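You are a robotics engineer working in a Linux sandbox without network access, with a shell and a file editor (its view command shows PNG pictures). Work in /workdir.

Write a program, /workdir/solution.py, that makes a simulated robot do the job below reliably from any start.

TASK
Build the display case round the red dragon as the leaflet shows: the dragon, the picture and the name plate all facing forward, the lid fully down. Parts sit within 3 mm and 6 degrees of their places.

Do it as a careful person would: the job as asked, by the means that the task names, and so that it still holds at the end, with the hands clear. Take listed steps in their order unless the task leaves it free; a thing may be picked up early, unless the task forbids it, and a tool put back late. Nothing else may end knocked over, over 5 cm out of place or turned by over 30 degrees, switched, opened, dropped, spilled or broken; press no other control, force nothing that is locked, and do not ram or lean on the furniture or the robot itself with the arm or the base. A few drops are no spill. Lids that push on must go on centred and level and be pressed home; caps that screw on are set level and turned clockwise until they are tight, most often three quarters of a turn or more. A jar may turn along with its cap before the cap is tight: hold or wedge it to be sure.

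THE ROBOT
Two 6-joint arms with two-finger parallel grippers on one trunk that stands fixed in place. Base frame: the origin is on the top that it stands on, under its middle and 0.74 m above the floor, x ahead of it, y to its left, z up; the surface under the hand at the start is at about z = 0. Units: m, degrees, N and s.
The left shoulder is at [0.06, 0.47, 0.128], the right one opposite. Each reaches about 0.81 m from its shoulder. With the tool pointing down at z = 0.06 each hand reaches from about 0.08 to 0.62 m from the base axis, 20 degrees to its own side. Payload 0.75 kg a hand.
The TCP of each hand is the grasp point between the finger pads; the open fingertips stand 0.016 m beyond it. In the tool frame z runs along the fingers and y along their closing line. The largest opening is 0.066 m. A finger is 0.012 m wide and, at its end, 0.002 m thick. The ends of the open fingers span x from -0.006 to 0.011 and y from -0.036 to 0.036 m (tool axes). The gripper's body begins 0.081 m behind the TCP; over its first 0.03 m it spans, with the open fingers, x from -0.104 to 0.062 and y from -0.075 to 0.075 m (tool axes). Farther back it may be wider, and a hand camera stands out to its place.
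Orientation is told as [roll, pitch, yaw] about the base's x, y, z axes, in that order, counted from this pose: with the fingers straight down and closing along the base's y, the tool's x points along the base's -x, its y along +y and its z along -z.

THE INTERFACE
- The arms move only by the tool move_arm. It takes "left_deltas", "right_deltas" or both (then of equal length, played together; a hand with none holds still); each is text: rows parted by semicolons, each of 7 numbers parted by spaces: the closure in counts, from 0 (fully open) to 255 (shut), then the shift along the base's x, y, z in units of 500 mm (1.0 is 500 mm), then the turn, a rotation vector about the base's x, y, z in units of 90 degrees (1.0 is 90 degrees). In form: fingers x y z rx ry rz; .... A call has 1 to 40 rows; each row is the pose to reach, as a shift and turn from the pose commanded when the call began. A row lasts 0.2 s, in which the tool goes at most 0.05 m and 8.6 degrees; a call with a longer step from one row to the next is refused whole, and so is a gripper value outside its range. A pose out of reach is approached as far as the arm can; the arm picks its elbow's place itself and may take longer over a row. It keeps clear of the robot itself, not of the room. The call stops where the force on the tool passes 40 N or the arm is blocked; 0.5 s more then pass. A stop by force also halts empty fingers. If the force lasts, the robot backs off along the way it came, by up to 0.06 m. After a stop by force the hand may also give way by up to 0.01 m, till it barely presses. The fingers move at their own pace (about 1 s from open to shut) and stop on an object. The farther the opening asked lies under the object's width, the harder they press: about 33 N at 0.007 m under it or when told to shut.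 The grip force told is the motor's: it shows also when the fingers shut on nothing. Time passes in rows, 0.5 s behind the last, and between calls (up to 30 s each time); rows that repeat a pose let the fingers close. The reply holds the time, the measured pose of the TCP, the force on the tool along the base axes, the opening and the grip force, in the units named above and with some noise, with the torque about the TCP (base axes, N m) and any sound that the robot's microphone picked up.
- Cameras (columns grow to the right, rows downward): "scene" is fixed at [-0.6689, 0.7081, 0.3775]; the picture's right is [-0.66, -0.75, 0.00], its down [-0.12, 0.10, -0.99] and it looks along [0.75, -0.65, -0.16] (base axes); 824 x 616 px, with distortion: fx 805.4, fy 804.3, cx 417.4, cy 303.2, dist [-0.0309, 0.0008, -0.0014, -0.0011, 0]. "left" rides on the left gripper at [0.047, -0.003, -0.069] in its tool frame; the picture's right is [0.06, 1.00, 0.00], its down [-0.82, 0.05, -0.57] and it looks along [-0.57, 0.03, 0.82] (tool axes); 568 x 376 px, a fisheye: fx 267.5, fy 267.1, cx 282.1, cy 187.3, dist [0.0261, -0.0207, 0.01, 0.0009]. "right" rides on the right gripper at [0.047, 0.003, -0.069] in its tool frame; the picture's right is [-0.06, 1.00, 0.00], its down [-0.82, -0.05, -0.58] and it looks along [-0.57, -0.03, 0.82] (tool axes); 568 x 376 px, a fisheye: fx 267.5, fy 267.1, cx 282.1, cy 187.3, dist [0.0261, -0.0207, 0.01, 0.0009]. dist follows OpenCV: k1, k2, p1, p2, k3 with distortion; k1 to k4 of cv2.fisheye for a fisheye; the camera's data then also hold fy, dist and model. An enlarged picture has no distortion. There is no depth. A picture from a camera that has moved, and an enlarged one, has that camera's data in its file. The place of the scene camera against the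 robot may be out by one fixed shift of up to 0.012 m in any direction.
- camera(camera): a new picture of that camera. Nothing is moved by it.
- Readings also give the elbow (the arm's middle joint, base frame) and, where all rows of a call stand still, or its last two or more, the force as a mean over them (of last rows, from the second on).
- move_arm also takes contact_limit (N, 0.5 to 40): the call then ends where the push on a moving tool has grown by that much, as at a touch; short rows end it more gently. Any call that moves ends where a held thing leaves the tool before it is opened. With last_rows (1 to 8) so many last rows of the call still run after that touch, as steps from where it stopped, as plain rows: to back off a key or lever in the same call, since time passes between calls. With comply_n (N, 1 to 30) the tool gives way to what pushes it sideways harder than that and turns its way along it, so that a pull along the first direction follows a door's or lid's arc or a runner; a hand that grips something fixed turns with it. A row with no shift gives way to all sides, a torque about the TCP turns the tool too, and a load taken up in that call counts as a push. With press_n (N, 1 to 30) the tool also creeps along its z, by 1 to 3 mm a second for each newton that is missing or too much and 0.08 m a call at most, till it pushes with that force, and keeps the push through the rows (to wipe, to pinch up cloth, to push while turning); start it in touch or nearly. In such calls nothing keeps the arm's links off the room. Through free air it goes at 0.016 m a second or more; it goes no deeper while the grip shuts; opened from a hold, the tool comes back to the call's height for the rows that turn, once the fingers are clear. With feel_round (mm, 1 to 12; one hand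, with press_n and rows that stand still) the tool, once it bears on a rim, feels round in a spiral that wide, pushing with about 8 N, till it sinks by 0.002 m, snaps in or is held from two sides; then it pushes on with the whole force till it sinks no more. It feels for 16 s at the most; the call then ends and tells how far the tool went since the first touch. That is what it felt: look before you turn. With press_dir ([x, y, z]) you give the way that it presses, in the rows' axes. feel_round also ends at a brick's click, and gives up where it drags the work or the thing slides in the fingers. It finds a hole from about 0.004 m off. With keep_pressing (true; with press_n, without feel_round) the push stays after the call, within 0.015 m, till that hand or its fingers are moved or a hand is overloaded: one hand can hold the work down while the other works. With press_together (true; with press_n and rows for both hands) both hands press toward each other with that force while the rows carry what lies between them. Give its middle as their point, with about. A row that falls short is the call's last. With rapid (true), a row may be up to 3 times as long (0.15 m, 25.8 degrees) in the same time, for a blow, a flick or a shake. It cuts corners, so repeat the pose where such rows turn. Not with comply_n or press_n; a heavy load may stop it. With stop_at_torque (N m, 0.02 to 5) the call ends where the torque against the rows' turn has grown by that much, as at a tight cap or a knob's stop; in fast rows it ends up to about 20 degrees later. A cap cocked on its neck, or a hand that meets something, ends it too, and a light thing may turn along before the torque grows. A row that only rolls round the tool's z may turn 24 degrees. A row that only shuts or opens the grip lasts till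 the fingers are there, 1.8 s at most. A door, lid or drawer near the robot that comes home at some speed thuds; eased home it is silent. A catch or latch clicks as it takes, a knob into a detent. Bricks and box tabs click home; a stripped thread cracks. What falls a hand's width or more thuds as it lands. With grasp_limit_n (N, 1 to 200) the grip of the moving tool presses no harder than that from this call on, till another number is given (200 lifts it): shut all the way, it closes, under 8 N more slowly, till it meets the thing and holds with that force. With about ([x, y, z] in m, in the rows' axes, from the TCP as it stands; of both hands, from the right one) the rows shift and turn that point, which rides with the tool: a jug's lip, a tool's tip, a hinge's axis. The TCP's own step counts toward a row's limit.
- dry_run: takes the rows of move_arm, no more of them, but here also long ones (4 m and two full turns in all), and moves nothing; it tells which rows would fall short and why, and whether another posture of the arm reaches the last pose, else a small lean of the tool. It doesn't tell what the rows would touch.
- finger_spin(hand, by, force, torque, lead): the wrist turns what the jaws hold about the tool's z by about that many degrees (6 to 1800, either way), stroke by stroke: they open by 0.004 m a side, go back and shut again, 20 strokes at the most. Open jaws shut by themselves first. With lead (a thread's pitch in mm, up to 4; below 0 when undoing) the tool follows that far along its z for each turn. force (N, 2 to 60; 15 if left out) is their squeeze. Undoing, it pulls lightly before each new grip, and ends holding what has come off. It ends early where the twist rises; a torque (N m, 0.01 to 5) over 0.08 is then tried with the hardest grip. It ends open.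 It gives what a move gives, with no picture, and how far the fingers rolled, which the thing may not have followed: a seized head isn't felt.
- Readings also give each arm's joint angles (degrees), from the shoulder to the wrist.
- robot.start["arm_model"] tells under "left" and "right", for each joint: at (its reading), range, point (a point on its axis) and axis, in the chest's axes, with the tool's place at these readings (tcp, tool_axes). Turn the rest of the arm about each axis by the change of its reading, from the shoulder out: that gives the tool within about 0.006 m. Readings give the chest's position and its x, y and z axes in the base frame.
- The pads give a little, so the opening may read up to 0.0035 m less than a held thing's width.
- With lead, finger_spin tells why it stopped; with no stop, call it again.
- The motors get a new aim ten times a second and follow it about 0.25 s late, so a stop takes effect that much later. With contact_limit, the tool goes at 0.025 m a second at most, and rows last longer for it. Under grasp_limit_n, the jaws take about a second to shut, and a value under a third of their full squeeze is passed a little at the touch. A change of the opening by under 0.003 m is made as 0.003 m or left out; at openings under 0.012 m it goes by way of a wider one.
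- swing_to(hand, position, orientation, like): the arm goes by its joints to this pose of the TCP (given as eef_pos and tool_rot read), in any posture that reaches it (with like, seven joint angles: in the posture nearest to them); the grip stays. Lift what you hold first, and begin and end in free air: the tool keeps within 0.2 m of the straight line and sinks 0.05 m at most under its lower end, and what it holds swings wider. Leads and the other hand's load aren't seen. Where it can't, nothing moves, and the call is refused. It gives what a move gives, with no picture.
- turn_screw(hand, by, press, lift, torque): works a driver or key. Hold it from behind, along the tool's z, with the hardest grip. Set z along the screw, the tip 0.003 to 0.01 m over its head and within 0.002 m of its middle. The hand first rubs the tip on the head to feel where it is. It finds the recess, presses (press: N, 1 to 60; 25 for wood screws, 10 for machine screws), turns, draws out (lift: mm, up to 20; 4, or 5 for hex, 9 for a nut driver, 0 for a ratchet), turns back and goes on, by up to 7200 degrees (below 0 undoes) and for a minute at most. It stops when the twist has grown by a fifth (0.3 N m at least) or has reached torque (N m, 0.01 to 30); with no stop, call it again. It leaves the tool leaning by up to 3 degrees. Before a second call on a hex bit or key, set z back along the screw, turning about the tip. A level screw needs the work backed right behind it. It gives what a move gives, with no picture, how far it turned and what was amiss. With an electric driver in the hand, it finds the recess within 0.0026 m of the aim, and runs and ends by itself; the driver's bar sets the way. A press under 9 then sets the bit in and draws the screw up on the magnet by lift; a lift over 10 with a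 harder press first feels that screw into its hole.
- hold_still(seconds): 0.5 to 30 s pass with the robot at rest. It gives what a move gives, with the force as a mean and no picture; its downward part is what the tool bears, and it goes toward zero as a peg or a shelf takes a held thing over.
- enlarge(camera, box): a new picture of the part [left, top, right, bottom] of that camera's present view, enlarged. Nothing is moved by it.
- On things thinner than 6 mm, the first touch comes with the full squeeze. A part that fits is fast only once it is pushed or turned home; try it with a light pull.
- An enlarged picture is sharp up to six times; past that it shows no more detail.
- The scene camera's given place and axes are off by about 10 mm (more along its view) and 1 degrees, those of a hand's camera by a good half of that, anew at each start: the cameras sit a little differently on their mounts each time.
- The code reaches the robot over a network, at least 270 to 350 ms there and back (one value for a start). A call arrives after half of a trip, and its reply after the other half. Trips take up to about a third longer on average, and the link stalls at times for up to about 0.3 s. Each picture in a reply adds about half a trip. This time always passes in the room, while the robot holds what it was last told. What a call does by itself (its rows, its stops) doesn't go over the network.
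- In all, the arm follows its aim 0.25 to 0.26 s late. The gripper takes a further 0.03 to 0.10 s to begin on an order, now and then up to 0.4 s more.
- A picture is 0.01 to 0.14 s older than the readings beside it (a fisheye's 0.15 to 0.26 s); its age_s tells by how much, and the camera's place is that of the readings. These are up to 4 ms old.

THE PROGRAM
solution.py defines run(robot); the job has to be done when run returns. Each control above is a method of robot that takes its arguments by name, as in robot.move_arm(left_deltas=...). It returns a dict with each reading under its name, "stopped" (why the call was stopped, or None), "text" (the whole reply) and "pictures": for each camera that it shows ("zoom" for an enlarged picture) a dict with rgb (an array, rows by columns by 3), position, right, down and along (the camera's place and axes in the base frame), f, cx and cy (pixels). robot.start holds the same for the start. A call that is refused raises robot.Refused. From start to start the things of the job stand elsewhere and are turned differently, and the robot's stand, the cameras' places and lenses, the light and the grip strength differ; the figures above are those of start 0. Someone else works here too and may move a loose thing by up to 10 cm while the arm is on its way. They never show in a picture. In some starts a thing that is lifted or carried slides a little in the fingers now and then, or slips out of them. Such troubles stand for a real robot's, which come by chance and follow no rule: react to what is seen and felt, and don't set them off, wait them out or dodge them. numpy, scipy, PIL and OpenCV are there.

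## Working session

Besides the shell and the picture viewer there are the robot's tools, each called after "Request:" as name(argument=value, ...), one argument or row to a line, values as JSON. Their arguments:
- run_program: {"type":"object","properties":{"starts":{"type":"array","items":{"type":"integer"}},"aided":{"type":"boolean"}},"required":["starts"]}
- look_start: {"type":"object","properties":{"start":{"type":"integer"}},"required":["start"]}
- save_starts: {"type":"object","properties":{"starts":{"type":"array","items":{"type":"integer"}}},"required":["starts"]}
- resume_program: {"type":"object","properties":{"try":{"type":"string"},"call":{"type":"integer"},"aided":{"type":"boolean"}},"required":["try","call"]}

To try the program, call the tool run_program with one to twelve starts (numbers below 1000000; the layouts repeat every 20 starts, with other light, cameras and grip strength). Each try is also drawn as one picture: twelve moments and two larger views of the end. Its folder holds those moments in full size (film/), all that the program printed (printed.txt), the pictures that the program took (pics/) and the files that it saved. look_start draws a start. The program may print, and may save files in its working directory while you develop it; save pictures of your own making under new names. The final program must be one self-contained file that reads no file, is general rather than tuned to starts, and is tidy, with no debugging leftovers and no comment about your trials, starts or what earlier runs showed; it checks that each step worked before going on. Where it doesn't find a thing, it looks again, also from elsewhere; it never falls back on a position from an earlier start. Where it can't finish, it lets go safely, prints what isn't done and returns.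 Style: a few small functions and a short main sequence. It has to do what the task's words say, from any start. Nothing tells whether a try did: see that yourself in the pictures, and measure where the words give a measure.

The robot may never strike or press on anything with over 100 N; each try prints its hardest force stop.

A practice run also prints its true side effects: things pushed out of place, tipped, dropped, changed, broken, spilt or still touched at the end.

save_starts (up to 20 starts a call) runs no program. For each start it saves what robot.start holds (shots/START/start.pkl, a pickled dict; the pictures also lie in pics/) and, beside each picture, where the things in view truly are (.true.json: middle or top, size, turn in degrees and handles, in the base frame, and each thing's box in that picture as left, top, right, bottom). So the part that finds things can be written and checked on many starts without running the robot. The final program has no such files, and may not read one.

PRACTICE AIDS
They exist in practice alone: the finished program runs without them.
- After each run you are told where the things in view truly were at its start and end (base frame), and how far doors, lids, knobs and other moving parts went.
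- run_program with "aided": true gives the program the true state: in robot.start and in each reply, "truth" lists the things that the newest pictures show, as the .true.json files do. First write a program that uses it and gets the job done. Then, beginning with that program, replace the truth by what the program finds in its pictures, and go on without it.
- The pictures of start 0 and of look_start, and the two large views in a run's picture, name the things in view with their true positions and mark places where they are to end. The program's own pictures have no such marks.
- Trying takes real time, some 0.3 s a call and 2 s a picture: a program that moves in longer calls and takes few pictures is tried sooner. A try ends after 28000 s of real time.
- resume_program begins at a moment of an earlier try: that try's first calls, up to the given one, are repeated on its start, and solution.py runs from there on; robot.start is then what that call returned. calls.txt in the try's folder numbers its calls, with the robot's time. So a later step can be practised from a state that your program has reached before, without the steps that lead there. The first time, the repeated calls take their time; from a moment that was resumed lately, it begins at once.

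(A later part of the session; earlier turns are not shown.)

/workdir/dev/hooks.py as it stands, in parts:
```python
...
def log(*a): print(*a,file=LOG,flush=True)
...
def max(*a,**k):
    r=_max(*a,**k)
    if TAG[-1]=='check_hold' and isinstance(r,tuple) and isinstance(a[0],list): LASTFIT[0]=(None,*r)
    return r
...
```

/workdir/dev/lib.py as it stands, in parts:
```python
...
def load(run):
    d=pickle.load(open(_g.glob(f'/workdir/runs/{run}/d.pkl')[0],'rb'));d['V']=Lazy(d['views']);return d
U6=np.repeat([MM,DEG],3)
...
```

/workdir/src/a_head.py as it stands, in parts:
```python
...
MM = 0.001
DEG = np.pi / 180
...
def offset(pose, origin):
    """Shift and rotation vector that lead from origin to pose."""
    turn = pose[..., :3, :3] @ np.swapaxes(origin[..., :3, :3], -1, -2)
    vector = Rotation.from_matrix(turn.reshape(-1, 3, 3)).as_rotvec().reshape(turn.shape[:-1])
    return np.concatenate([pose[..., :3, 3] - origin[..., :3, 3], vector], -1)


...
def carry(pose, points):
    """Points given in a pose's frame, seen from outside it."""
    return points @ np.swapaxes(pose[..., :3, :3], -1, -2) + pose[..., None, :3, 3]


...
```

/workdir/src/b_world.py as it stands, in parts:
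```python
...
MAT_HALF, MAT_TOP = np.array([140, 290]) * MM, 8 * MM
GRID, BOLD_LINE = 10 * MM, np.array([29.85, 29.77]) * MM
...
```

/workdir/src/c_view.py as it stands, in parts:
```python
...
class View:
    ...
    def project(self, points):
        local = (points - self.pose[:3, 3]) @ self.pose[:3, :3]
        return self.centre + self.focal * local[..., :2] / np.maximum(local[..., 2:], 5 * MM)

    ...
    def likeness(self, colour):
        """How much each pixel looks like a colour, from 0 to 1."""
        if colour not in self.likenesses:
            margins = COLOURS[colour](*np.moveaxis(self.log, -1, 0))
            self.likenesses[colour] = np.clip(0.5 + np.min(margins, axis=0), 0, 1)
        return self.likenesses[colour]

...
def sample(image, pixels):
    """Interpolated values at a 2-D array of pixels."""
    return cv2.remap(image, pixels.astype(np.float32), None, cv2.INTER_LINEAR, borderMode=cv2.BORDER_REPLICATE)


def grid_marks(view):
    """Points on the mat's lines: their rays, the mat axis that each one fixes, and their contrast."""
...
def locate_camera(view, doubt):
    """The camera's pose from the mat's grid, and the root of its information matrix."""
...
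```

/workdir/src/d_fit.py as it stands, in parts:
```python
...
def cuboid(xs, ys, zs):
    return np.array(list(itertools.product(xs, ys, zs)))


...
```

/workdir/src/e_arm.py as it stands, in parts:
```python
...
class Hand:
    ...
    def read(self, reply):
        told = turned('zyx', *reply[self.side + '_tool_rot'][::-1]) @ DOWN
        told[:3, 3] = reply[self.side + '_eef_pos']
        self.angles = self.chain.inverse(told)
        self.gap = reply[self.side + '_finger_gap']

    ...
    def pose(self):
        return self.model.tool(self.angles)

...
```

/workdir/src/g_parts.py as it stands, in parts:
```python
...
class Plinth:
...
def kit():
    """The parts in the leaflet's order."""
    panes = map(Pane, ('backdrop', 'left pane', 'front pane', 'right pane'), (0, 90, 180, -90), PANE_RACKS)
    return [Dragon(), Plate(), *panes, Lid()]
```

View /tmp/b.png

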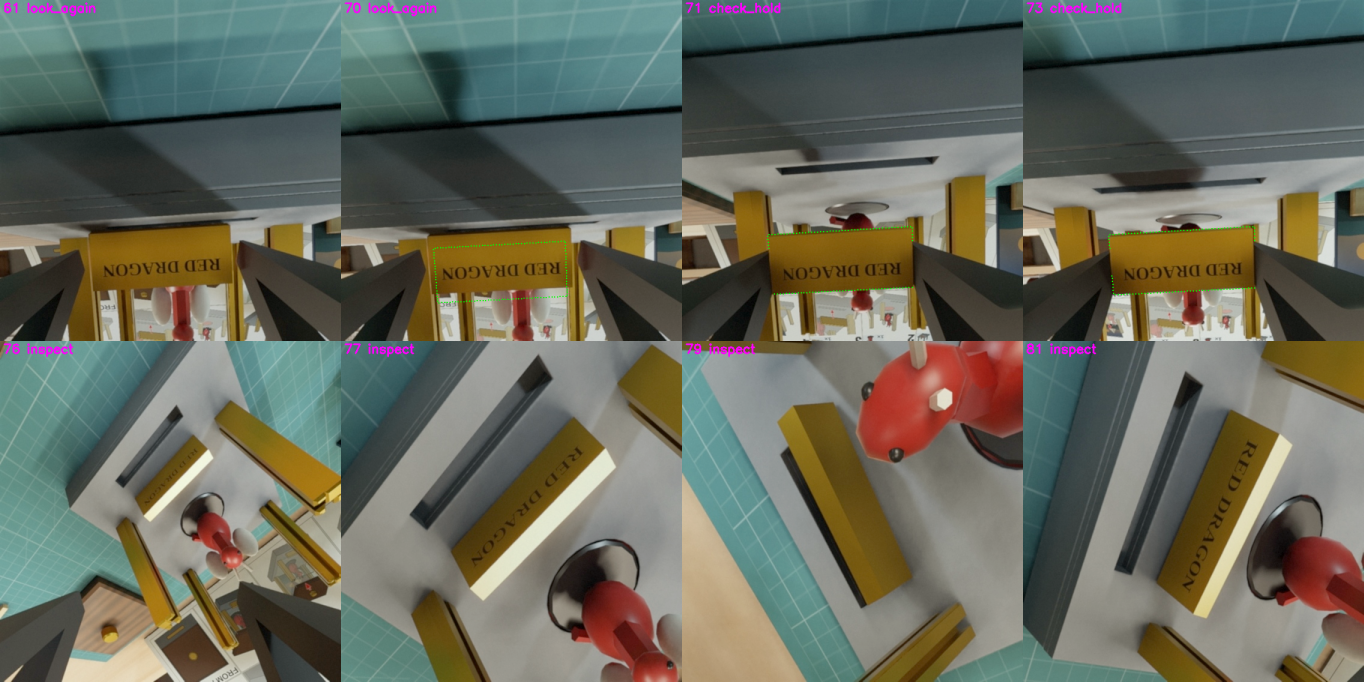

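View /tmp/a.png

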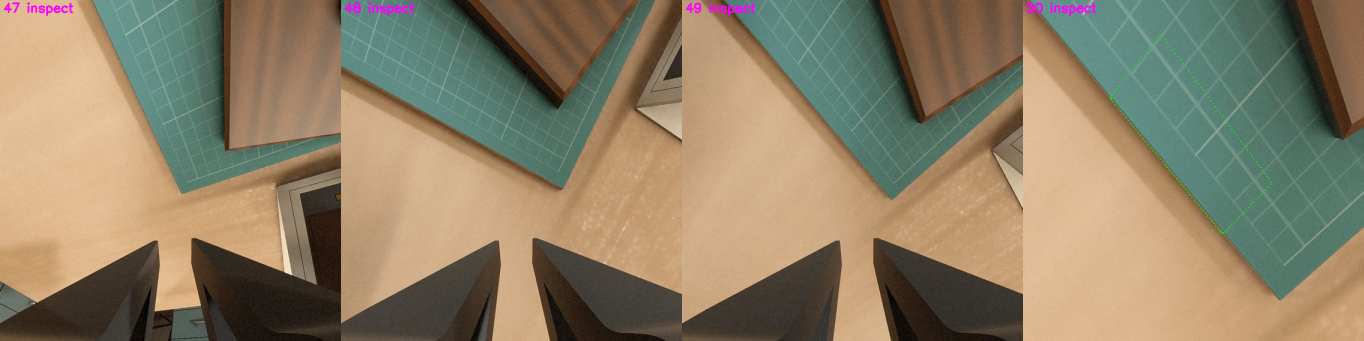

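```bash
cd /workdir; cat src/c_view.py src/d_fit.py dev/lib.py
```

```text
# ---------------------------------------------------------------- pictures

NEAR_VIEW, WIDE_VIEW = (142, 0, 426, 188), (71, 0, 497, 282)
COLOURS = {
    'dark': lambda r, g, b: [(4.2 - np.maximum(r, g)) / 2],
    'red': lambda r, g, b: [(r - g - 0.7 * (g - b) - 0.5) / 0.7],
    'white': lambda r, g, b: [(0.3 - r + b) / 0.3, (0.2 - g + r) / 0.4, (g - 4.2) / 0.8],
    'brass': lambda r, g, b: [(g - b - 0.8 * np.maximum(r - g, 0) - 0.48) / 0.6],
    'wood': lambda r, g, b: [(r - g - 0.03) / 0.4, (0.9 - r + g) / 0.3, (g - 2.8) / 0.5],
    'grey': lambda r, g, b: [(0.2 - abs(g - r)) / 0.3],
}


def camera_pose(picture):
    axes = np.array([picture['right'], picture['down'], picture['along']]).T
    return rigid(picture['position'], Rotation.from_matrix(axes).as_rotvec())


class View:
    """An undistorted picture and the pose of its camera."""

    def __init__(self, picture, pose, hiders=()):
        self.hiders, self.likenesses = list(hiders), {}
        self.rgb = picture['rgb'].astype(np.float32)
        self.log = np.log(cv2.GaussianBlur(self.rgb, (0, 0), 1.0) + 6)
        self.focal, self.centre = picture['f'], np.array([picture['cx'], picture['cy']])
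        self.pose = pose

    def project(self, points):
        local = (points - self.pose[:3, 3]) @ self.pose[:3, :3]
        return self.centre + self.focal * local[..., :2] / np.maximum(local[..., 2:], 5 * MM)

    def rays(self, pixels):
        """Lines of sight in the camera's frame."""
        flat = (pixels - self.centre) / self.focal
        return np.concatenate([flat, np.ones_like(flat[..., :1])], -1)

    def on_level(self, pixels, height):
        rays = self.rays(pixels) @ self.pose[:3, :3].T
        return self.pose[:3, 3] + rays * (height - self.pose[2, 3]) / np.minimum(rays[..., 2:], -1e-3)

    def shows(self, pixels, border=2):
        return ((pixels >= border) & (pixels < np.array(self.rgb.shape[1::-1]) - 1 - border)).all(-1)

    def likeness(self, colour):
        """How much each pixel looks like a colour, from 0 to 1."""
        if colour not in self.likenesses:
            margins = COLOURS[colour](*np.moveaxis(self.log, -1, 0))
            self.likenesses[colour] = np.clip(0.5 + np.min(margins, axis=0), 0, 1)
        return self.likenesses[colour]

    def teal(self):
        red, green, blue = np.moveaxis(self.log, -1, 0)
        return (green - red > 0.18) & (blue - red > 0.1) & (abs(blue - green) < 0.3)


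def sample(image, pixels):
    """Interpolated values at a 2-D array of pixels."""
    return cv2.remap(image, pixels.astype(np.float32), None, cv2.INTER_LINEAR, borderMode=cv2.BORDER_REPLICATE)


def grid_marks(view):
    """Points on the mat's lines: their rays, the mat axis that each one fixes, and their contrast."""
    mat = cv2.morphologyEx(view.teal().astype(np.uint8), cv2.MORPH_CLOSE, np.ones((5, 5)))
    mat = cv2.erode(mat, np.ones((9, 9)), borderValue=0) > 0
    if mat.sum() < 4000:
        raise Failed('the mat is not in view')
    grey = cv2.GaussianBlur(np.log(view.rgb @ np.float32([0.5, 0.35, 0.15]) + 10), (0, 0), 1.3)
    gy, gx = np.gradient(grey)
    (gxy, gxx), gyy = np.gradient(gx), np.gradient(gy, axis=0)
    spread = np.hypot((gxx - gyy) / 2, gxy)
    ridge = np.maximum(spread - (gxx + gyy) / 2, 1e-6)
    angle = np.arctan2(*(cv2.GaussianBlur(part * ridge, (0, 0), 2) for part in (-2 * gxy, gyy - gxx))) / 2
    across = np.stack([np.cos(angle), np.sin(angle)], -1)
    crest = (gx * across[..., 0] + gy * across[..., 1]) / ridge
    found = mat & (abs(crest) < 0.55) & (ridge > 1.5 * np.median(spread[mat])) & (spread > 0.3 * ridge)
    pixels = np.argwhere(found)[:, ::-1] + crest[found, None] * across[found]
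    spots = view.on_level(pixels, MAT_TOP)
    run = abs(view.on_level(pixels + across[found] @ [[0, 1], [-1, 0]], MAT_TOP) - spots)[:, :2]
    good = (run.min(1) < 0.45 * run.max(1)) & (unit(spots - view.pose[:3, 3])[:, 2] < -0.4)
    axis = run.argmin(1)[good]
    if np.bincount(axis, minlength=2).min() < 100:
        raise Failed('too few of the mat\'s lines are in view')
    return view.rays(pixels[good]), axis, ridge[found][good]


def search_grid(guess, rays, axis, weight, doubt):
    """The camera pose near the guess, up to whole squares, that makes the marks most periodic."""
    height = guess[2, 3] - MAT_TOP
    scales = height + np.arange(-0.2 * doubt, 0.2 * doubt, 1.5 * MM)
    shears = np.arange(-1.5 * doubt * height, 1.5 * doubt * height, 1.5 * MM)
    groups = [group[::len(group) // 500 + 1] for group in (np.flatnonzero(axis == k) for k in (0, 1))]
    best, pose = 0, guess
    for lean in itertools.product(np.arange(-doubt, doubt + 1e-6, 1.25 * DEG), repeat=2):
        leaning, waves = nudged(guess, (0, 0, 0, *lean, 0)), []
        for k, group in enumerate(groups):
            sight = rays[group] @ leaning[:3, :3].T
            phase = 2j * np.pi / GRID * sight[:, :2] / sight[:, 2:]
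            share = weight[group] / weight[group].sum()
            waves.append(np.exp(np.outer(scales, phase[:, k])) * share
                         @ np.exp(np.outer(phase[:, 1 - k], shears * (2 * k - 1))))
        power = abs(waves[0]) + abs(waves[1])
        if power.max() > best:
            best, (i, j) = power.max(), np.unravel_index(power.argmax(), power.shape)
            pose = rigid(turn=(0, 0, np.arctan2(shears[j], scales[i]))) @ leaning
            pose[:2, 3] = np.angle([wave[i, j] for wave in waves]) * GRID / (2 * np.pi)
            pose[2, 3] = np.hypot(scales[i], shears[j]) + MAT_TOP
    return pose


def locate_camera(view, doubt):
    """The camera's pose from the mat's grid, and the root of its information matrix."""
    rays, axis, contrast = grid_marks(view)
    weight = np.minimum(contrast / np.percentile(contrast, 80), 1) ** 2
    pose = search_grid(view.pose, rays, axis, weight, doubt)
    for scale in np.array([2, 2, 1.5, 1, 1, 0.7, 0.5, 0.4, 0.3, 0.3]) * MM:
        sight, height = rays @ pose[:3, :3].T, pose[2, 3] - MAT_TOP
        slope = -sight[np.arange(len(axis)), axis] / sight[:, 2]
        place = (pose[axis, 3] + height * slope) / GRID
        miss = (place - place.round()) * GRID
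        by_shift = np.eye(3)[axis] + np.outer(slope, (0, 0, 1))
        jacobian = np.hstack([by_shift, np.cross(sight, by_shift) * -height / sight[:, 2:]])
        weighted = jacobian.T * weight * unit(sight)[:, 2] ** 2 / (1 + (miss / scale) ** 2) ** 2
        pose = nudged(pose, -np.linalg.solve(weighted @ jacobian, weighted @ miss))
    on_line = abs(miss) < 0.8 * MM
    for k in (0, 1):
        mine = on_line & (axis == k)
        line = place[mine].round().astype(int) % 5
        boldness = np.bincount(line, contrast[mine], 5) / (np.bincount(line, minlength=5) + 5)
        if weight[mine].sum() < 0.7 * weight[axis == k].sum() or boldness.max() < 1.2 * np.sort(boldness)[-2]:
            raise Failed('the mat\'s grid is unclear')
        pose[k, 3] += BOLD_LINE[k] - GRID * boldness.argmax()
        pose[k, 3] += 5 * GRID * np.round((view.pose[k, 3] - pose[k, 3]) / (5 * GRID))
    return pose, np.linalg.cholesky(weighted @ jacobian).T / (2 * MM)


def mat_middle(view):
    """Where the mat's outline best covers the teal in a view."""
    cell = 4 * MM
    x, y = np.meshgrid(np.arange(-0.5, 0.5, cell), np.arange(-0.8, 0.8, cell), indexing='ij')
    spots = np.stack([x + view.pose[0, 3], y + view.pose[1, 3], np.full_like(x, MAT_TOP)], -1)
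    pixels = view.project(spots)
    table = (view.log[..., 0] - view.log[..., 2] > 0.15) & (view.rgb[..., 0] > 90)
    votes = sample(view.teal() - np.float32(0.5) * table, pixels) * view.shows(pixels)
    cover = ndimage.uniform_filter(votes, (2 * MAT_HALF / cell).round().astype(int), mode='constant')
    if cover.max() < 0.1:
        raise Failed('the mat is not in view')
    return spots.reshape(-1, 3)[cover.argmax()] * (1, 1, 0)


# ---------------------------------------------------------------- fitting shapes to pictures

class Shape:
    """Convex solids, each a colour and its corners (mm), with marks along their edges."""

    def __init__(self, solids, spacing, tolerance=0.25):
        self.colours, self.tolerance = [colour for colour, _ in solids], tolerance * MM
        self.hulls = [ConvexHull(np.array(corners) * MM) for _, corners in solids]
        marks, owners = [], []
        for index, hull in enumerate(self.hulls):
            for (face, k), other in np.ndenumerate(hull.neighbors):
                normals = hull.equations[[face, other], :3]
                if other > face and normals[0] @ normals[1] < 0.9995:
                    start, end = hull.points[np.delete(hull.simplices[face], k)]
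                    count = int(norm(end - start) / (spacing * MM)) + 1
                    marks += [(start + (end - start) * (i + 0.5) / count, end - start, *normals) for i in range(count)]
                    owners += [index] * count
        self.marks, self.owners = np.swapaxes(marks, 0, 1), np.array(owners)
        faceted = np.array([len(hull.vertices) < 70 for hull in self.hulls])[owners]
        self.creases = faceted & ((self.marks[2] * self.marks[3]).sum(-1) < 0.75)

    def hides(self, eye, points):
        """Which points lie behind the shape as seen from the eye, all in the shape's frame."""
        hidden = np.zeros(len(points), bool)
        for hull in self.hulls:
            at_eye, at_points = (spot @ hull.equations[:, :3].T + hull.equations[:, 3] + 1e-5 for spot in (eye, points))
            cross = at_eye / (at_eye - at_points + 1e-12)
            enters = at_eye > at_points
            hidden |= np.where(enters, cross, 0).max(1) < np.where(enters, 1, cross).min(1)
        return hidden

    def edges(self, view, pose, creases, hiders):
        """The visible marks: their places, the directions across their edges (outward), their solids."""
        points, tangents, *normals = self.marks
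        eye = view.pose[None, :3, 3]
        local_eye = carry(inv(pose), eye)[0]
        sight = unit(points - local_eye)
        facing = -(normals * sight).sum(-1)
        seen = facing[0] * facing[1] < 0
        if creases:
            seen |= (facing.min(0) > 0.1) & self.creases
        seen = np.flatnonzero(seen & view.shows(view.project(carry(pose, points)), 4))
        for shape, place in [(self, pose), *hiders]:
            seen = seen[~shape.hides(carry(inv(place), eye)[0], carry(inv(place) @ pose, points[seen]))]
        across = unit(np.cross(sight[seen], tangents[seen]))
        across *= np.sign(((normals[0] + normals[1])[seen] * across).sum(-1, keepdims=True))
        return carry(pose, points[seen]), across @ pose[:3, :3].T, self.owners[seen]


def edge_candidates(view, shape, pose, reach, hiders):
    """For each visible mark: how a small move shifts it, and the offsets and strengths of nearby edges.

    A wide search looks for where the solid's colour ends, a close one for any change of colour.
    """
    close = reach < 1.3 * MM
    points, across, owners = shape.edges(view, pose, close, hiders + view.hiders)
    if not len(points):
        return np.zeros((0, 6)), np.zeros((0, 3)), np.zeros((0, 3))
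    pixels = view.project(points)
    along = unit(view.project(points + 1e-4 * np.cross(across, points - view.pose[:3, 3])) - pixels)
    normal = (view.project(points + 1e-5 * across) - pixels) / 1e-5
    normal -= along * (along * normal).sum(1, keepdims=True)
    density = norm(normal, axis=1, keepdims=True)
    steps = np.arange(-int(reach * np.median(density)) - 4, int(reach * np.median(density)) + 5)
    lines = pixels[:, None] + steps[:, None] * unit(normal)[:, None]
    if close:
        profile = sum(sample(view.rgb, lines + side * along[:, None]) for side in (-3, -1.5, 0, 1.5, 3)) / 5
        slope = norm(ndimage.gaussian_filter1d(profile, 0.9, 1, 1, mode='nearest'), axis=-1)
        slope /= 0.1 * profile.mean((1, 2))[:, None] + 2
    else:
        profiles = {colour: sample(view.likeness(colour), lines) for colour in set(shape.colours)}
        profile = np.array([profiles[shape.colours[owner]][k] for k, owner in enumerate(owners)])
        slope = -ndimage.gaussian_filter1d(profile, 2, 1, 1, mode='nearest') / 0.08
    before, middle, after = slope[:, :-2], slope[:, 1:-1], slope[:, 2:]
    strength = np.maximum(middle, 0) ** 2 * (middle > before) * (middle >= after)
    place = steps[1:-1] + np.clip((after - before) / np.maximum(4 * middle - 2 * before - 2 * after, 1e-6), -1, 1)
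    best = np.argsort(-strength, axis=1)[:, :3]
    place, strength = (np.take_along_axis(values, best, 1) for values in (place, strength))
    return np.hstack([across, np.cross(points - pose[:3, 3], across)]), place / density, strength / (1 + strength)


def fit(shape, guess, views, reaches, doubt, hiders=()):
    """The pose near the guess at which the shape's edges match the views, and the share that do.

    Reaches (mm) are the search widths, round by round; doubt is the guess's covariance.
    """
    pose, stiffness = guess, inv(doubt)
    for reach in np.array(reaches) * MM:
        found = [edge_candidates(view, shape, pose, reach, list(hiders)) for view in views]
        slopes, places, strengths = (np.vstack(values) for values in zip(*found))
        step, away = np.zeros(6), offset(pose, guess)
        for width in reach * np.array([0.6, 0.45, 0.35, 0.25, 0.2, 0.2]):
            weights = strengths * np.exp(-0.5 * ((places - (slopes @ step)[:, None]) / width) ** 2)
            weights /= weights.sum(1, keepdims=True) + 0.2
            pull = stiffness * (2 * width) ** 2
            step = np.linalg.solve(slopes.T * weights.sum(1) @ slopes + pull,
                                   slopes.T @ (weights * places).sum(1) - pull @ away)
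        pose = nudged(pose, step)
    misses = (places - (slopes @ step)[:, None]) / shape.tolerance
    hits = (np.minimum(3 * strengths, 1) * np.exp(-0.5 * misses ** 2)).max(1)
    return pose, hits.sum() / (len(hits) + 8)


def best_fit(shape, guesses, *rest):
    return max((fit(shape, guess, *rest) for guess in guesses), key=lambda found: found[1])


def spread(shift, turn, frame=np.eye(4)):
    """A pose's covariance from its doubts (mm, degrees) along a frame's axes."""
    scales = np.r_[np.broadcast_to(shift, 3) * MM, np.broadcast_to(turn, 3) * DEG]
    root = np.kron(np.eye(2), frame[:3, :3]) * scales
    return root @ root.T


def cuboid(xs, ys, zs):
    return np.array(list(itertools.product(xs, ys, zs)))


def lathe(profile, sides=16):
    """Corners of a solid of revolution with this profile of (radius, height)."""
    angles = np.arange(sides) * 2 * np.pi / sides
    return np.array([(radius * np.sin(a), radius * np.cos(a), z) for radius, z in profile for a in angles])


def egg(middle, radii):
    return lathe([(np.sin(a), np.cos(a)) for a in np.linspace(0, np.pi, 9)], 10) * radii + middle


def finger_pair(solids, gap):
    return Shape([('dark', np.add(corners, (0, gap / MM / 2, 0)) * (1, side, 1))
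                  for corners in solids for side in (1, -1)], 1 if len(solids) == 1 else 50)


FINGERTIP = [[(x, y, 15.5) for x in (8.4, -1.5) for y in (-0.1, 2)] + [(15.2, 16.2, -18), (-21.5, 5.45, -40)]]
FINGER_BULK = [[(x, y, 16.3) for x in (9.2, -2.3) for y in (-0.7, 3)]
               + [(x, y, -30) for x in (18.5, -19) for y in (3.8, 22.5)],
               [(x, y, -15) for x in (15, -12) for y in (3, 16)]
               + [(x, y, z) for x in (22, -30) for y, z in ((4, -35), (36, -28), (44, -45), (5, -70), (44, -70))]]


import glob as _g, pickle, sys, time
for _f in sorted(_g.glob('/workdir/src/*.py')): exec(compile(open(_f).read(),_f,'exec'))
from PIL import Image
np.set_printoptions(precision=2,suppress=True,linewidth=200)
def save(ims,cols=3,name='/tmp/a.png',scale=1):
    ims=[cv2.resize(np.clip(i,0,255).astype(np.uint8),None,fx=scale,fy=scale,interpolation=cv2.INTER_AREA) for i in ims]
    h=max(i.shape[0] for i in ims);w=max(i.shape[1] for i in ims);o=np.zeros((h*((len(ims)+cols-1)//cols),w*cols,3),np.uint8)
    for k,i in enumerate(ims): o[k//cols*h:k//cols*h+i.shape[0],k%cols*w:k%cols*w+i.shape[1]]=i if i.ndim==3 else i[...,None]
    Image.fromarray(o).save(name)
class Lazy:
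    def __init__(s,l): s.l=l
    def __len__(s): return len(s.l)
    def __getitem__(s,k):
        i=dict(s.l[k])
        if i['rgb'].ndim<3: i['rgb']=cv2.imdecode(i['rgb'],1)
        v=View(i,i['pose'],[(finger_pair(FINGER_BULK,i['gap']),i['tool'])] if 'tool' in i else []);v.i=i;v.located=i['located'];return v
def load(run):
    d=pickle.load(open(_g.glob(f'/workdir/runs/{run}/d.pkl')[0],'rb'));d['V']=Lazy(d['views']);return d
U6=np.repeat([MM,DEG],3)
def draw(v,shape,pose,im=None,col=(0,255,0),hiders=(),creases=True,gamma=.7):
    im=(255*(v.rgb/255.)**gamma).astype(np.uint8) if im is None else im
    p,_,_=shape.edges(v,pose,creases,list(hiders)+v.hiders)
    for x,y in v.project(p).round().astype(int): im[y,x]=col
    return im
RUNS=sorted((f.split('/')[-2] for f in _g.glob('/workdir/runs/0[01][019]_start*/d.pkl') if not f.split('/')[-2].startswith('019')),key=lambda r:int(r.split('start')[1]))
def cases(n):
    C=pickle.load(open(f'/tmp/{n}.pkl','rb'))
    for c in C:
        c['V']=[View(i,i['pose']) for i in c['views']];t=c['t']=c['views'][-1]['truth']
        c['moved']=any(i['truth']['centre']!=t['centre'] for i in c['views'])
        c['P']=rigid(t['centre']-c['B'])@turned('z',t['yaw']+90);c['s']=int(c['run'].split('start')[1])
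    return C
```

```bash
cd /workdir; python - <<'E'
import glob,re,numpy as np
J={'L1':[],'L2':[],'L3':[],'H1':[],'H2':[],'H3':[]}
for f in sorted(glob.glob('runs/0[2-5]*/log.txt')):
    if int(f[5:8])<27: continue
    nl=nh=0
    for l in open(f):
        w=l.split()
        if not w: continue
        if w[0]=='choose_move': nl=nh=0;cm=l
        if w[0] in('look_again','check_hold') and 'RAISED' not in l:
            m=re.search(r'loc(\d) j([\d.]+)',l)
            if not m: continue
            if w[0]=='look_again': nl+=1;k='L%d'%min(nl,3)
            else: nh+=1;k='H%d'%min(nh,3)
            J[k].append((int(m[1]),float(m[2])))
            if float(m[2])>3.2: print(f.split('/')[1],k,w[2],m[2],re.sub(' +',' ',cm)[20:85])
for k,v in J.items():
    v=np.array(v);j=v[v[:,0]==1,1];print(k,len(v),'loc %.2f'%v[:,0].mean(),np.percentile(j,[50,90,99,100]))
E
```

```text
053_start3 L3 v70 8.2 7 name plate right [ 0.9 0. 11. 0. -60. 0. ] 0.056 [-66.1 0.2 31.
053_start3 H1 v71 4.4 7 name plate right [ 0.9 0. 11. 0. -60. 0. ] 0.056 [-66.1 0.2 31.
053_start3 H3 v73 4.1 7 name plate right [ 0.9 0. 11. 0. -60. 0. ] 0.056 [-66.1 0.2 31.
L1 375 loc 0.98 [0.7 1.2 1.8 2.3]
L2 374 loc 0.97 [0.5   0.9   1.339 1.7  ]
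L3 372 loc 0.90 [0.5 0.9 1.2 8.2]
H1 367 loc 0.94 [0.4 0.8 1.4 4.4]
H2 354 loc 0.95 [0.7   1.1   1.766 3.1  ]
H3 1148 loc 0.98 [0.5  0.8  1.58 4.1 ]
```

```bash
cd /workdir; cat > /tmp/t.py <<'E'
exec(open('/workdir/dev/lib.py').read())
V=load('053_start3')['V']
for k in (59,60,61,68,69,70,71,72,73):
    v=V[k]
    try:
        p,info=locate_camera(v,2.5*DEG);C=inv(info.T@info)
        rays,axis,contrast=grid_marks(v);s=rays@p[:3,:3].T;pl=(p[axis,3]-(p[2,3]-MAT_TOP)*s[np.arange(len(axis)),axis]/s[:,2])/GRID
        print(k,v.located,(v.pose[:3,3]/MM).round(1),(offset(p,v.pose)/U6),np.sqrt(np.diag(C))/U6,[ (np.bincount(pl[axis==a].round().astype(int)+50)>20).sum() for a in (0,1)])
    except Failed as e: print(k,e)
E
python /tmp/t.py
```

```text
59 True [-200.6   -1.6   78.4] [-0.13  0.04 -0.14 -0.01 -0.1  -0.01] [0.31 0.6  0.64 0.16 0.3  0.23] [np.int64(9), np.int64(17)]
60 True [-178.6   -2.1   64.3] [ 0.   -0.   -0.26 -0.03 -0.13  0.03] [0.37 0.83 0.72 0.3  0.43 0.39] [np.int64(7), np.int64(13)]
61 True [-166.2   -4.1   47.2] [-11.14   0.72   5.58  -0.12  -0.26  -0.8 ] [0.49 1.08 0.8  0.48 0.64 0.62] [np.int64(6), np.int64(11)]
68 True [-202.    -2.8   74.7] [ 1.33  0.19 -0.46 -0.05 -0.01 -0.14] [0.34 0.7  0.7  0.2  0.33 0.28] [np.int64(8), np.int64(16)]
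69 True [-180.2   -3.6   61.8] [ 1.72  0.25 -0.43 -0.06 -0.05 -0.2 ] [0.37 0.91 0.73 0.33 0.44 0.44] [np.int64(7), np.int64(12)]
70 True [-164.7   -3.1   44.8] [-11.36   0.53   5.1   -0.01  -0.01  -0.68] [0.47 1.13 0.82 0.5  0.67 0.68] [np.int64(6), np.int64(9)]
71 True [-168.9   -1.5   68.4] [ 0.09  0.02 18.02 -0.37 13.06 -0.33] [3.29 3.09 2.53 1.44 2.46 1.1 ] [np.int64(3), np.int64(11)]
72 the mat's grid is unclear
73 True [-166.     5.3   56.5] [ 1.13  0.38 18.74 -0.42 13.31 -0.91] [2.66 2.59 2.11 1.37 2.33 1.02] [np.int64(3), np.int64(10)]
```

```bash
cd /workdir; cat > /tmp/t.py <<'E'
exec(open('/workdir/dev/lib.py').read())
import re
from multiprocessing import Pool
def fill(part,v,pose):
    pts=carry(pose,cuboid([0],range(-24,25,4),range(4,21,4))*MM)
    return sample(v.likeness('brass'),v.project(pts)[None]).mean()
def one(f):
    run=f.split('/')[-2];out=[];V=None
    for l in open(f):
        w=l.split()
        if w and w[0]=='inspect' and 'name plate True' in l:
            V=V or load(run)['V'];k=int(w[2][1:]);v=V[k]
            if 'ppose' not in v.i: continue
            p=v.i['ppose'];m=float(re.search(r' m([\d.]+)',l)[1])
            out.append((run,k,m,round(abs(p[2,0]),2),[round(float(fill(Plate,V[j],p)),2) for j in (k-3,k-2,k)]))
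    return out
with Pool(4) as P: R=sum(P.map(one,[f for f in sorted(_g.glob('/workdir/runs/0[2-5]*/log.txt')) if int(f.split('/')[-2][:3])>=25 and _g.glob(f[:-7]+'d.pkl')]),[])
print(len(R))
for r in sorted(R,key=lambda r:max(r[4]))[:16]: print(r)
print()
for r in sorted(R,key=lambda r:r[4][-1])[:16]: print(r)
print(np.percentile([r[2] for r in R],[0,2,5,10,50]))
E
nproc; time python /tmp/t.py
```

```text
2
214
('053_start10', 50, 0.3, np.float64(0.99), [0.0, 0.0, 0.0])
('053_start10', 56, 0.42, np.float64(0.97), [0.0, 0.0, 0.0])
('053_start10', 62, 0.4, np.float64(0.97), [0.0, 0.0, 0.0])
('053_start10', 68, 0.39, np.float64(0.97), [0.0, 0.0, 0.0])
('053_start10', 74, 0.39, np.float64(0.97), [0.0, 0.0, 0.0])
('053_start14', 48, 0.29, np.float64(0.98), [0.0, 0.0, 0.0])
('025_start9', 62, 0.82, np.float64(0.04), [0.76, 0.72, 0.72])
('052_start9', 60, 0.85, np.float64(0.04), [0.77, 0.73, 0.72])
('027_start24', 52, 0.8, np.float64(0.07), [0.54, 0.82, 0.77])
('027_start24', 88, 0.81, np.float64(0.07), [0.56, 0.82, 0.78])
('027_start24', 64, 0.78, np.float64(0.07), [0.56, 0.83, 0.78])
('027_start24', 76, 0.79, np.float64(0.08), [0.54, 0.84, 0.79])
('027_start24', 148, 0.78, np.float64(0.07), [0.55, 0.84, 0.76])
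('029_start11', 95, 0.75, np.float64(0.02), [0.84, 0.84, 0.77])
('043_start17', 55, 0.87, np.float64(0.01), [0.81, 0.84, 0.83])
('025_start0', 49, 0.75, np.float64(0.01), [0.75, 0.85, 0.61])

('053_start10', 50, 0.3, np.float64(0.99), [0.0, 0.0, 0.0])
('053_start10', 56, 0.42, np.float64(0.97), [0.0, 0.0, 0.0])
('053_start10', 62, 0.4, np.float64(0.97), [0.0, 0.0, 0.0])
('053_start10', 68, 0.39, np.float64(0.97), [0.0, 0.0, 0.0])
('053_start10', 74, 0.39, np.float64(0.97), [0.0, 0.0, 0.0])
('053_start14', 48, 0.29, np.float64(0.98), [0.0, 0.0, 0.0])
('025_start0', 49, 0.75, np.float64(0.01), [0.75, 0.85, 0.61])
('029_start6', 55, 0.79, np.float64(0.04), [0.68, 0.88, 0.61])
('025_start9', 24, 0.59, np.float64(0.99), [0.39, 0.99, 0.67])
('052_start9', 24, 0.57, np.float64(0.99), [0.38, 0.99, 0.67])
('025_start9', 62, 0.82, np.float64(0.04), [0.76, 0.72, 0.72])
('052_start9', 60, 0.85, np.float64(0.04), [0.77, 0.73, 0.72])
('027_start24', 148, 0.78, np.float64(0.07), [0.55, 0.84, 0.76])
('027_start24', 157, 0.77, np.float64(0.05), [0.59, 0.9, 0.76])
('041_start4', 117, 0.81, np.float64(0.02), [0.61, 0.99, 0.76])
('042_start4', 118, 0.85, np.float64(0.04), [0.6, 0.99, 0.76])
[0.29 0.41 0.59 0.62 0.76]
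real	0m5.264s
user	0m6.799s
sys	0m2.007s
```

```bash
cd /workdir; cat > /tmp/t.py <<'E'
exec(open('/workdir/dev/lib.py').read())
import re
from multiprocessing import Pool
K={p.name:p for p in kit()+[Plinth()]}
def fill(part,v,pose):
    pts=carry(pose,(cuboid(*[(-3,0,3)]*3)+part.mark)*MM)
    return sample(v.likeness(part.colour),v.project(pts)[None]).mean()
def one(f):
    run=f.split('/')[-2];out=[];V=None
    for l in open(f):
        w=l.split()
        if w and w[0]=='inspect' and 'RAISED' not in l:
            V=V or load(run)['V'];k=int(w[2][1:]);v=V[k]
            if 'ppose' not in v.i: continue
            p=v.i['ppose'];m=float(re.search(r' m([\d.]+)',l)[1]);part=K[v.i['part']];ok=' True ' in l
            out.append((part.name,ok,run,k,m,[round(float(fill(part,V[j],p)),2) for j in ((k-3,k-2) if part.name=='name plate' and ok else (k-1,k))]))
    return out
with Pool(2) as P: R=sum(P.map(one,[f for f in sorted(_g.glob('/workdir/runs/0[2-5]*/log.txt')) if int(f.split('/')[-2][:3])>=25 and _g.glob(f[:-7]+'d.pkl')]),[])
for n in ('dragon','name plate','lid','plinth'):
    Q=[r for r in R if r[0]==n and r[1]];print(n,len(Q),'match',np.percentile([r[4] for r in Q],[0,2,5,10,50]),'rejected',sorted(r[4] for r in R if r[0]==n and not r[1])[-6:])
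    for r in sorted(Q,key=lambda r:max(r[5]))[:9 if n=='name plate' else 3]: print('  ',r[2:])
E
time python /tmp/t.py
```

```text
dragon 124 match [0.58 0.59 0.6  0.62 0.67] rejected [0.12, 0.13, 0.17]
   ('025_start2', 36, 0.7, [0.84, 0.81])
   ('027_start36', 39, 0.68, [0.82, 0.84])
   ('027_start4', 40, 0.66, [0.84, 0.8])
name plate 214 match [0.29 0.41 0.59 0.62 0.76] rejected [0.18, 0.18, 0.19, 0.3, 0.33, 0.34]
   ('053_start10', 50, 0.3, [0.0, 0.0])
   ('053_start10', 56, 0.42, [0.0, 0.0])
   ('053_start10', 62, 0.4, [0.0, 0.0])
   ('053_start10', 68, 0.39, [0.0, 0.0])
   ('053_start10', 74, 0.39, [0.0, 0.0])
   ('053_start14', 48, 0.29, [0.0, 0.0])
   ('027_start24', 52, 0.8, [0.51, 0.66])
   ('027_start24', 64, 0.78, [0.46, 0.66])
   ('027_start24', 88, 0.81, [0.46, 0.66])
lid 112 match [0.59 0.66 0.69 0.72 0.79] rejected [0.27, 0.27, 0.28, 0.29, 0.3, 0.3]
   ('025_start0', 28, 0.8, [0.79, 1.0])
   ('025_start0', 144, 0.74, [1.0, 1.0])
   ('025_start1', 28, 0.76, [1.0, 1.0])
plinth 474 match [0.43 0.46 0.47 0.5  0.56] rejected []
   ('046_start208', 135, 0.44, [0.35, 0.44])
   ('029_start8', 92, 0.46, [0.54, 0.32])
   ('025_start3', 101, 0.46, [0.55, 0.32])
real	0m15.213s
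user	0m23.904s
sys	0m5.102s
```

```bash
cd /workdir; for s in 13 14; do sh dev/lg 053_start$s | sed -n '/not in the fingers/,$p' | grep -v "settle\|plinth\|travel\|locate\|headroom" | cut -c1-130 ; echo; done
```

```text
 H RAISED Failed('the name plate is not in the fingers') call 111 v 44
 put RAISED Failed('the name plate is not in the fingers') call 111 v 44
 inspect c117 v46 name plate False [79 -265 20] m0.33 [61.6 -265.1 23.2 -179 75.4 -179 ] 
 inspect c130 v54 name plate True [-107 0 20] m0.67 [-94.7 5 10.3 -1.9 86.9 177.6] 
 choose_move c134 v56 name plate right [-1 0 11.3 0 80 0 ] 0.056 [-105 -220 11.5 -30 -90 0 ] 0.0
 L c136 v57 loc1 j0.9 m0.64 [-119 5.2 10.6 -0 -87.6 179.4] 
 L c141 v58 loc1 j0.3 m0.62 [-119 5.2 10.5 1.7 -87.5 177.7] 
 L c144 v59 loc0 j0.6 m0.63 [-119 5.2 10.6 0.9 -87.9 178.5] 
 H c147 v60 loc1 j0.2 m0.86 at [-119.3 3.9 32.8 14.6 -86.2 165.3] tip [-3.7 0.8 9.8] gap 55.1 
 pick c147 v60
 H c149 v61 loc1 j0.9 m0.83 at [-106 -221.7 31.3 113.8 -89.2 -143.8] tip [-3.9 0.7 9.6] gap 55.1 
 H c154 v62 loc1 j0.4 m0.84 at [-104 -219.8 30.5 174.1 -89.8 155.8] tip [-3.9 0.7 9.7] gap 55.1 
 lower c159 v62 -0.0,0.3,0.3@12.8 -0.0,-0.1,0.4@9.6 -0.2,-0.1,0.4@5.7 -0.4,-0.0,0.3@3.2
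 put c162 v62
 inspect c169 v66 name plate True [-115 -214 12] m0.68 [-103.6 -220.2 11.5 -167.7 -89.4 137.3] 
 choose_move c173 v68 name plate right [-0.8 0 10.9 0 50 0 ] 0.056 [-115 -200 8 0 0 -150] 0.0
 L c175 v69 loc1 j1.2 m0.67 [-103.6 -220.3 11.5 -4.7 -89 -25.6] 
 L c180 v70 loc1 j0.3 m0.67 [-103.6 -220.3 11.5 -5 -89.1 -25.4] 
 L c189 v71 loc1 j0.4 m0.66 [-103.6 -220.3 11.4 -4.3 -89.2 -26 ] 
 H c192 v72 loc1 j0.3 m0.86 at [-100.4 -222.5 29.3 -37.2 -88.9 6.2] tip [1 -0 11.1] gap 55.1 
 pick c192 v72
 H c195 v73 loc1 j0.9 m0.86 at [-110.4 -202.9 25.9 -0.1 -0.3 -149.7] tip [1.1 -0 11.2] gap 55.1 
 H c200 v74 loc1 j0.7 m0.84 at [-115 -200.5 26.2 0.2 0 -149.6] tip [1.1 -0 11.1] gap 55.1 
 lower c205 v74 0.7,-1.1,0.2@13.0 0.5,-1.0,0.3@9.6 0.6,-1.2,0.3@5.6 0.8,-1.5,0.3@2.1
 put c208 v74
 inspect c215 v78 name plate True [-115 -200 20] m0.73 [-114 -201.9 7.1 -0.1 0.7 -149.8] 
 choose_move c219 v80 name plate right [-0.8 0 12.1 180 -50 0 ] 0.056 [-105 -140 11.5 120 -90 0 ] 0.0
 L c221 v81 loc1 j1.0 m0.78 [-114.3 -202 31.1 179.9 0.9 -149.8] 
 L c224 v82 loc1 j0.4 m0.78 [-114.3 -202 31.1 179.9 0.8 -149.8] 
 L c227 v83 loc1 j0.4 m0.77 [-114.3 -202 31.1 179.9 0.7 -149.8] 
 H c230 v84 loc1 j0.2 m0.84 at [-113.7 -201.5 56.5 179.9 0.7 -150.4] tip [-1.6 0 13 ] gap 55.1 
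 pick c230 v84
 H c233 v85 loc1 j0.8 m0.86 at [-106.9 -138.7 37.3 -159.2 -89.8 -80.7] tip [-1.7 0 13.1] gap 55.1 
 H c238 v86 loc1 j0.6 m0.84 at [-105.2 -139.6 31.1 -105.2 -89.7 -135.2] tip [-1.7 0 13.1] gap 55.1 
 lower c243 v86 -0.2,1.0,-0.1@13.0 -0.3,0.4,-0.1@9.6 -0.3,1.1,0.0@5.0 -0.3,0.6,-0.1@2.9
 put c246 v86
 inspect c253 v90 name plate True [-99 -150 12] m0.76 [-105.7 -139 11.7 166.5 -89.3 -46.5] 
 choose_move c257 v92 name plate right [-0.8 0 10.9 0 50 0 ] 0.056 [-115 -240 8 0 0 150] 0.0
 L RAISED Failed('the name plate is no longer where it was') call 259 v 93
 pick RAISED Failed('the name plate is no longer where it was') call 259 v 93
 inspect c266 v97 name plate True [-100 -149 12] m0.62 [-31.8 -190.6 11.2 160.4 86.6 -84.9] 
 choose_move c270 v99 name plate right [-1 0 11.3 0 80 0 ] 0.056 [50 -240 11.5 90 -90 0 ] 0.0
 L c272 v100 loc1 j1.3 m0.63 [-41.8 -168.9 10.4 18 -87.8 96.7] 
 L c275 v101 loc1 j0.7 m0.65 [-41.7 -168.9 10.8 -0.3 -88.1 115 ] 
 L c278 v102 loc1 j0.6 m0.66 [-41.8 -168.9 10.9 -0.4 -88.3 115.1] 
 H c281 v103 loc1 j0.3 m0.93 at [-43 -168.8 34.5 -5.1 -88.7 120.1] tip [-1.1 -0 11.4] gap 55.1 
 pick c281 v103
 H c283 v104 loc1 j1.2 m0.93 at [49.8 -238.8 35.1 -112.9 -89.6 -156.8] tip [-1.1 0 11.4] gap 55.1 
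 H c286 v105 loc0 j0.4 m0.93 at [49.1 -239.7 29.9 11.3 -89.7 78.8] tip [-1.1 0 11.4] gap 55.1 
 lower c291 v105 -1.1,0.1,0.2@12.8 -1.3,0.2,0.2@9.3 -0.9,0.2,0.1@6.2 -0.7,0.3,0.1@2.6
 put c294 v105
 inspect c301 v109 name plate True [50 -252 12] m0.75 [50.1 -240 11.6 55.1 -89.6 35.2] 
 choose_move c305 v111 name plate right [-0.8 0 10.9 0 50 0 ] 0.056 [-115 -200 8 0 0 -150] 0.0
 L c307 v112 loc1 j0.8 m0.81 [50.2 -240 11.1 5.1 -89.4 85.2] 
 L c310 v113 loc1 j0.6 m0.81 [50.2 -240 11.2 -0.3 -89.4 90.6] 
 L c317 v114 loc1 j0.9 m0.79 [50.2 -240 11.3 -10 -89.4 100.2] 
 H c320 v115 loc1 j0.3 m0.94 at [48.9 -239.9 29.8 -4.2 -88.5 95.2] tip [1.1 -0 9.2] gap 55.1 
 pick c320 v115
 H c322 v116 loc1 j0.8 m0.93 at [-114.2 -199.7 24.6 0.3 -2.4 -149.9] tip [1 -0 12.6] gap 55.1 
 H c327 v117 loc1 j0.4 m0.93 at [-116.5 -199.3 26.6 0.2 -0.1 -149.7] tip [1 -0 12.6] gap 55.1 
 lower c332 v117 -0.2,-0.2,0.4@12.9 0.2,-0.5,0.2@8.7 0.4,-0.4,0.5@5.7 0.6,-0.6,0.3@2.7
 put c335 v117
 inspect c342 v121 name plate True [-115 -200 20] m0.85 [-113.9 -201.7 8.5 0.1 -0.3 -150 ] 
 choose_move c346 v123 name plate right [0.3 0 10.6 0 -20 0 ] 0.056 [-65.7 0 31 -0 0 0.1] 0.007
 L c348 v124 loc1 j0.8 m0.85 [-114 -201.7 8.3 0.1 -0.5 -150 ] 
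 L c353 v125 loc1 j0.6 m0.84 [-114 -201.7 8.3 0.1 -0.5 -150 ] 
 L c356 v126 loc1 j0.7 m0.82 [-114 -201.8 8.2 0.1 -0.6 -150 ] 
 H c359 v127 loc1 j0.3 m0.94 at [-115 -201.5 34.2 0.2 -1.7 -150.1] tip [0.2 -0 9 ] gap 55.1 
 pick c359 v127
 H c362 v128 loc1 j0.7 m0.95 at [-66.4 1.8 65.7 0.3 -0.3 0.1] tip [0.3 -0 9 ] gap 55.1 
 H c368 v129 loc1 j0.3 m0.94 at [-64.4 -0.1 47.2 -0.2 0.1 -0.2] tip [0.3 -0 8.9] gap 55.1 
 lower c374 v129 0.2,0.6,0.1@9.3 0.3,-0.1,0.2@7.0 0.1,0.3,0.2@3.9 0.3,0.2,0.1@1.5
 enter c374 v129
 lower c376 v129 0.3,0.5,-0.0@1.0 0.3,0.5,0.1@1.0
 put c378 v129
 inspect c385 v133 name plate True [-66 0 43] m0.78 [-65.4 -0.3 30.8 -0.1 -1.6 -0.1] 

 H RAISED Failed('the name plate is not in the fingers') call 105 v 44
 put RAISED Failed('the name plate is not in the fingers') call 105 v 44
 inspect c114 v48 name plate True [-106 -218 20] m0.29 [-102.8 -229.5 7.8 80.6 78.9 171.6] 
 choose_move c118 v50 name plate right [-1 -20 12 -90 -0 -90] 0.024 [0 -260 11.5 90 -90 0 ] 0.0
 L c120 v51 loc1 j0.7 m0.32 [-103.1 -229.9 8.3 -89.3 -78.8 -0.8] 
 L c125 v52 loc1 j0.6 m0.32 [-103.1 -229.9 10 -89.8 -75.9 -0.5] 
 L c128 v53 loc1 j0.7 m0.36 [-103 -229.8 8.1 -91.2 -79.2 1 ] 
 H RAISED Failed('the name plate is not in the fingers') call 130 v 53
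 pick RAISED Failed('the name plate is not in the fingers') call 130 v 53
 inspect c136 v55 name plate False [-103 -218 8] m0.34 [-104.4 -229.9 7.3 82.5 82.9 172.6] 
 inspect c146 v61 name plate True [-131 16 20] m0.62 [-124.4 14.3 10.9 -72.1 88.4 70.2] 
 choose_move c150 v63 name plate right [1 -0 11.3 -0 80 180 ] 0.056 [-115 -180 11.5 30 90 0 ] 0.0
 L c152 v64 loc1 j0.7 m0.68 [-143.3 29 10.6 71.8 88.6 34.3] 
 L c157 v65 loc1 j0.8 m0.68 [-143.3 28.9 10.6 61.7 88.5 24.1] 
 L c160 v66 loc1 j0.4 m0.69 [-143.3 28.9 10.7 41.4 88.6 3.9] 
 H c163 v67 loc1 j0.2 m0.92 at [-143.9 27.4 29.6 -6.4 88.2 -44 ] tip [0.2 -0 10.3] gap 55.0 
 pick c163 v67
 put RAISED Failed('the right arm was stopped: stopped in row 6 (right hand): the held thing left the tool; the commanded pose is 
 H RAISED Failed('the name plate is not in the fingers') call 164 v 67
 inspect c173 v71 name plate True [-134 22 11] m0.62 [-130.2 -15.9 12.6 178.2 -87.7 -29.7] 
 choose_move c177 v73 name plate right [1 -0 11.5 -180 90 0 ] 0.056 [-105 -180 11.5 -150 90 0 ] 0.0
 L c179 v74 loc1 j0.6 m0.66 [-130.1 -15.7 11.6 -96.2 89.5 -127.7] 
 L c184 v75 loc1 j0.6 m0.65 [-130.1 -15.7 11.5 -94.4 89.2 -125.8] 
 L c189 v76 loc1 j0.5 m0.63 [-130.2 -15.7 11.6 -110.5 89.2 -141.9] 
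 H c192 v77 loc1 j0.7 m0.89 at [-131 -14.9 32.1 31.8 89.3 0.1] tip [0.5 -0 12.7] gap 55.0 
 pick c192 v77
 put RAISED Failed('the right arm was stopped: stopped in row 34 (right hand): the held thing left the tool; the commanded pose is
 H RAISED Failed('the name plate is not in the fingers') call 193 v 77
 inspect c199 v79 name plate False [-120 -22 11] m0.30 [-104 -73 125.2 -161 78.3 20.7] 
 inspect c212 v87 name plate True [-112 -173 20] m0.66 [-103.1 -180.9 10.2 0.4 86.7 151.9] 
 choose_move c216 v89 name plate right [0.8 -0 10.9 -0 50 180 ] 0.056 [-115 -200 8 0 0 0] 0.0
 L c218 v90 loc1 j0.8 m0.70 [-103 -181 11.1 4.1 88.9 155.6] 
 L c223 v91 loc1 j0.5 m0.69 [-103 -181 11.2 1.2 89.3 152.7] 
 L c232 v92 loc1 j0.3 m0.71 [-103 -181 11.3 7.7 89.5 159.2] 
 H c235 v93 loc1 j0.5 m0.92 at [-97 -183.9 27.3 21.2 89.8 172.3] tip [-0.9 -0.1 11.6] gap 55.0 
 pick c235 v93
 H c238 v94 loc1 j0.8 m0.92 at [-108.6 -202.8 23.5 -0.1 -1.4 0.3] tip [-1.4 -0.3 12.2] gap 55.0 
 H c245 v95 loc1 j0.5 m0.91 at [-115.2 -199.2 27.8 0 0.2 -0.1] tip [-1.3 -0.4 12.2] gap 55.0 
 lower c250 v95 -0.1,0.5,0.1@13.6 0.4,-0.9,0.1@8.8 0.1,-0.7,-0.0@5.3 -0.1,-0.9,0.0@2.2
 put c253 v95
 inspect c260 v99 name plate True [-115 -200 20] m0.85 [-114.5 -200.6 8.3 0.1 -0.2 0.8] 
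 choose_move c264 v101 name plate right [0.3 0 10.6 0 -20 0 ] 0.056 [-65.8 -0.1 31 -0 0 0.1] 0.007
 L c266 v102 loc1 j0.5 m0.83 [-114.4 -200.6 8.3 0.2 -0.4 0.9] 
 L c269 v103 loc1 j0.4 m0.84 [-114.5 -200.6 8.3 0.1 -0.4 0.9] 
 L c272 v104 loc1 j0.4 m0.85 [-114.4 -200.6 8.2 0.1 -0.4 0.9] 
 H c275 v105 loc1 j0.7 m0.92 at [-112.3 -200.7 33.1 1.1 -2.1 0.5] tip [-0.1 0 10.8] gap 55.0 
 pick c275 v105
 H c277 v106 loc0 j1.0 m0.94 at [-65.5 -0.5 67.2 0.6 -0.3 -0.3] tip [0.1 0.1 10.6] gap 55.0 
 H c283 v107 loc0 j0.3 m0.94 at [-65.6 -0.6 46.2 0.2 0.4 0.3] tip [0.2 0.1 10.6] gap 55.0 
 lower c289 v107 0.1,-0.3,0.1@9.0 -0.1,-0.9,0.1@6.9 0.0,-0.3,0.2@5.0 0.3,0.1,0.3@1.9
 enter c289 v107
 lower c291 v107 -0.2,0.5,0.3@0.4 -0.0,0.9,0.3@0.3
 put c293 v107
 inspect c300 v111 name plate True [-66 -0 43] m0.82 [-64.5 0.5 30.9 0.4 -3.5 0.3] 
```

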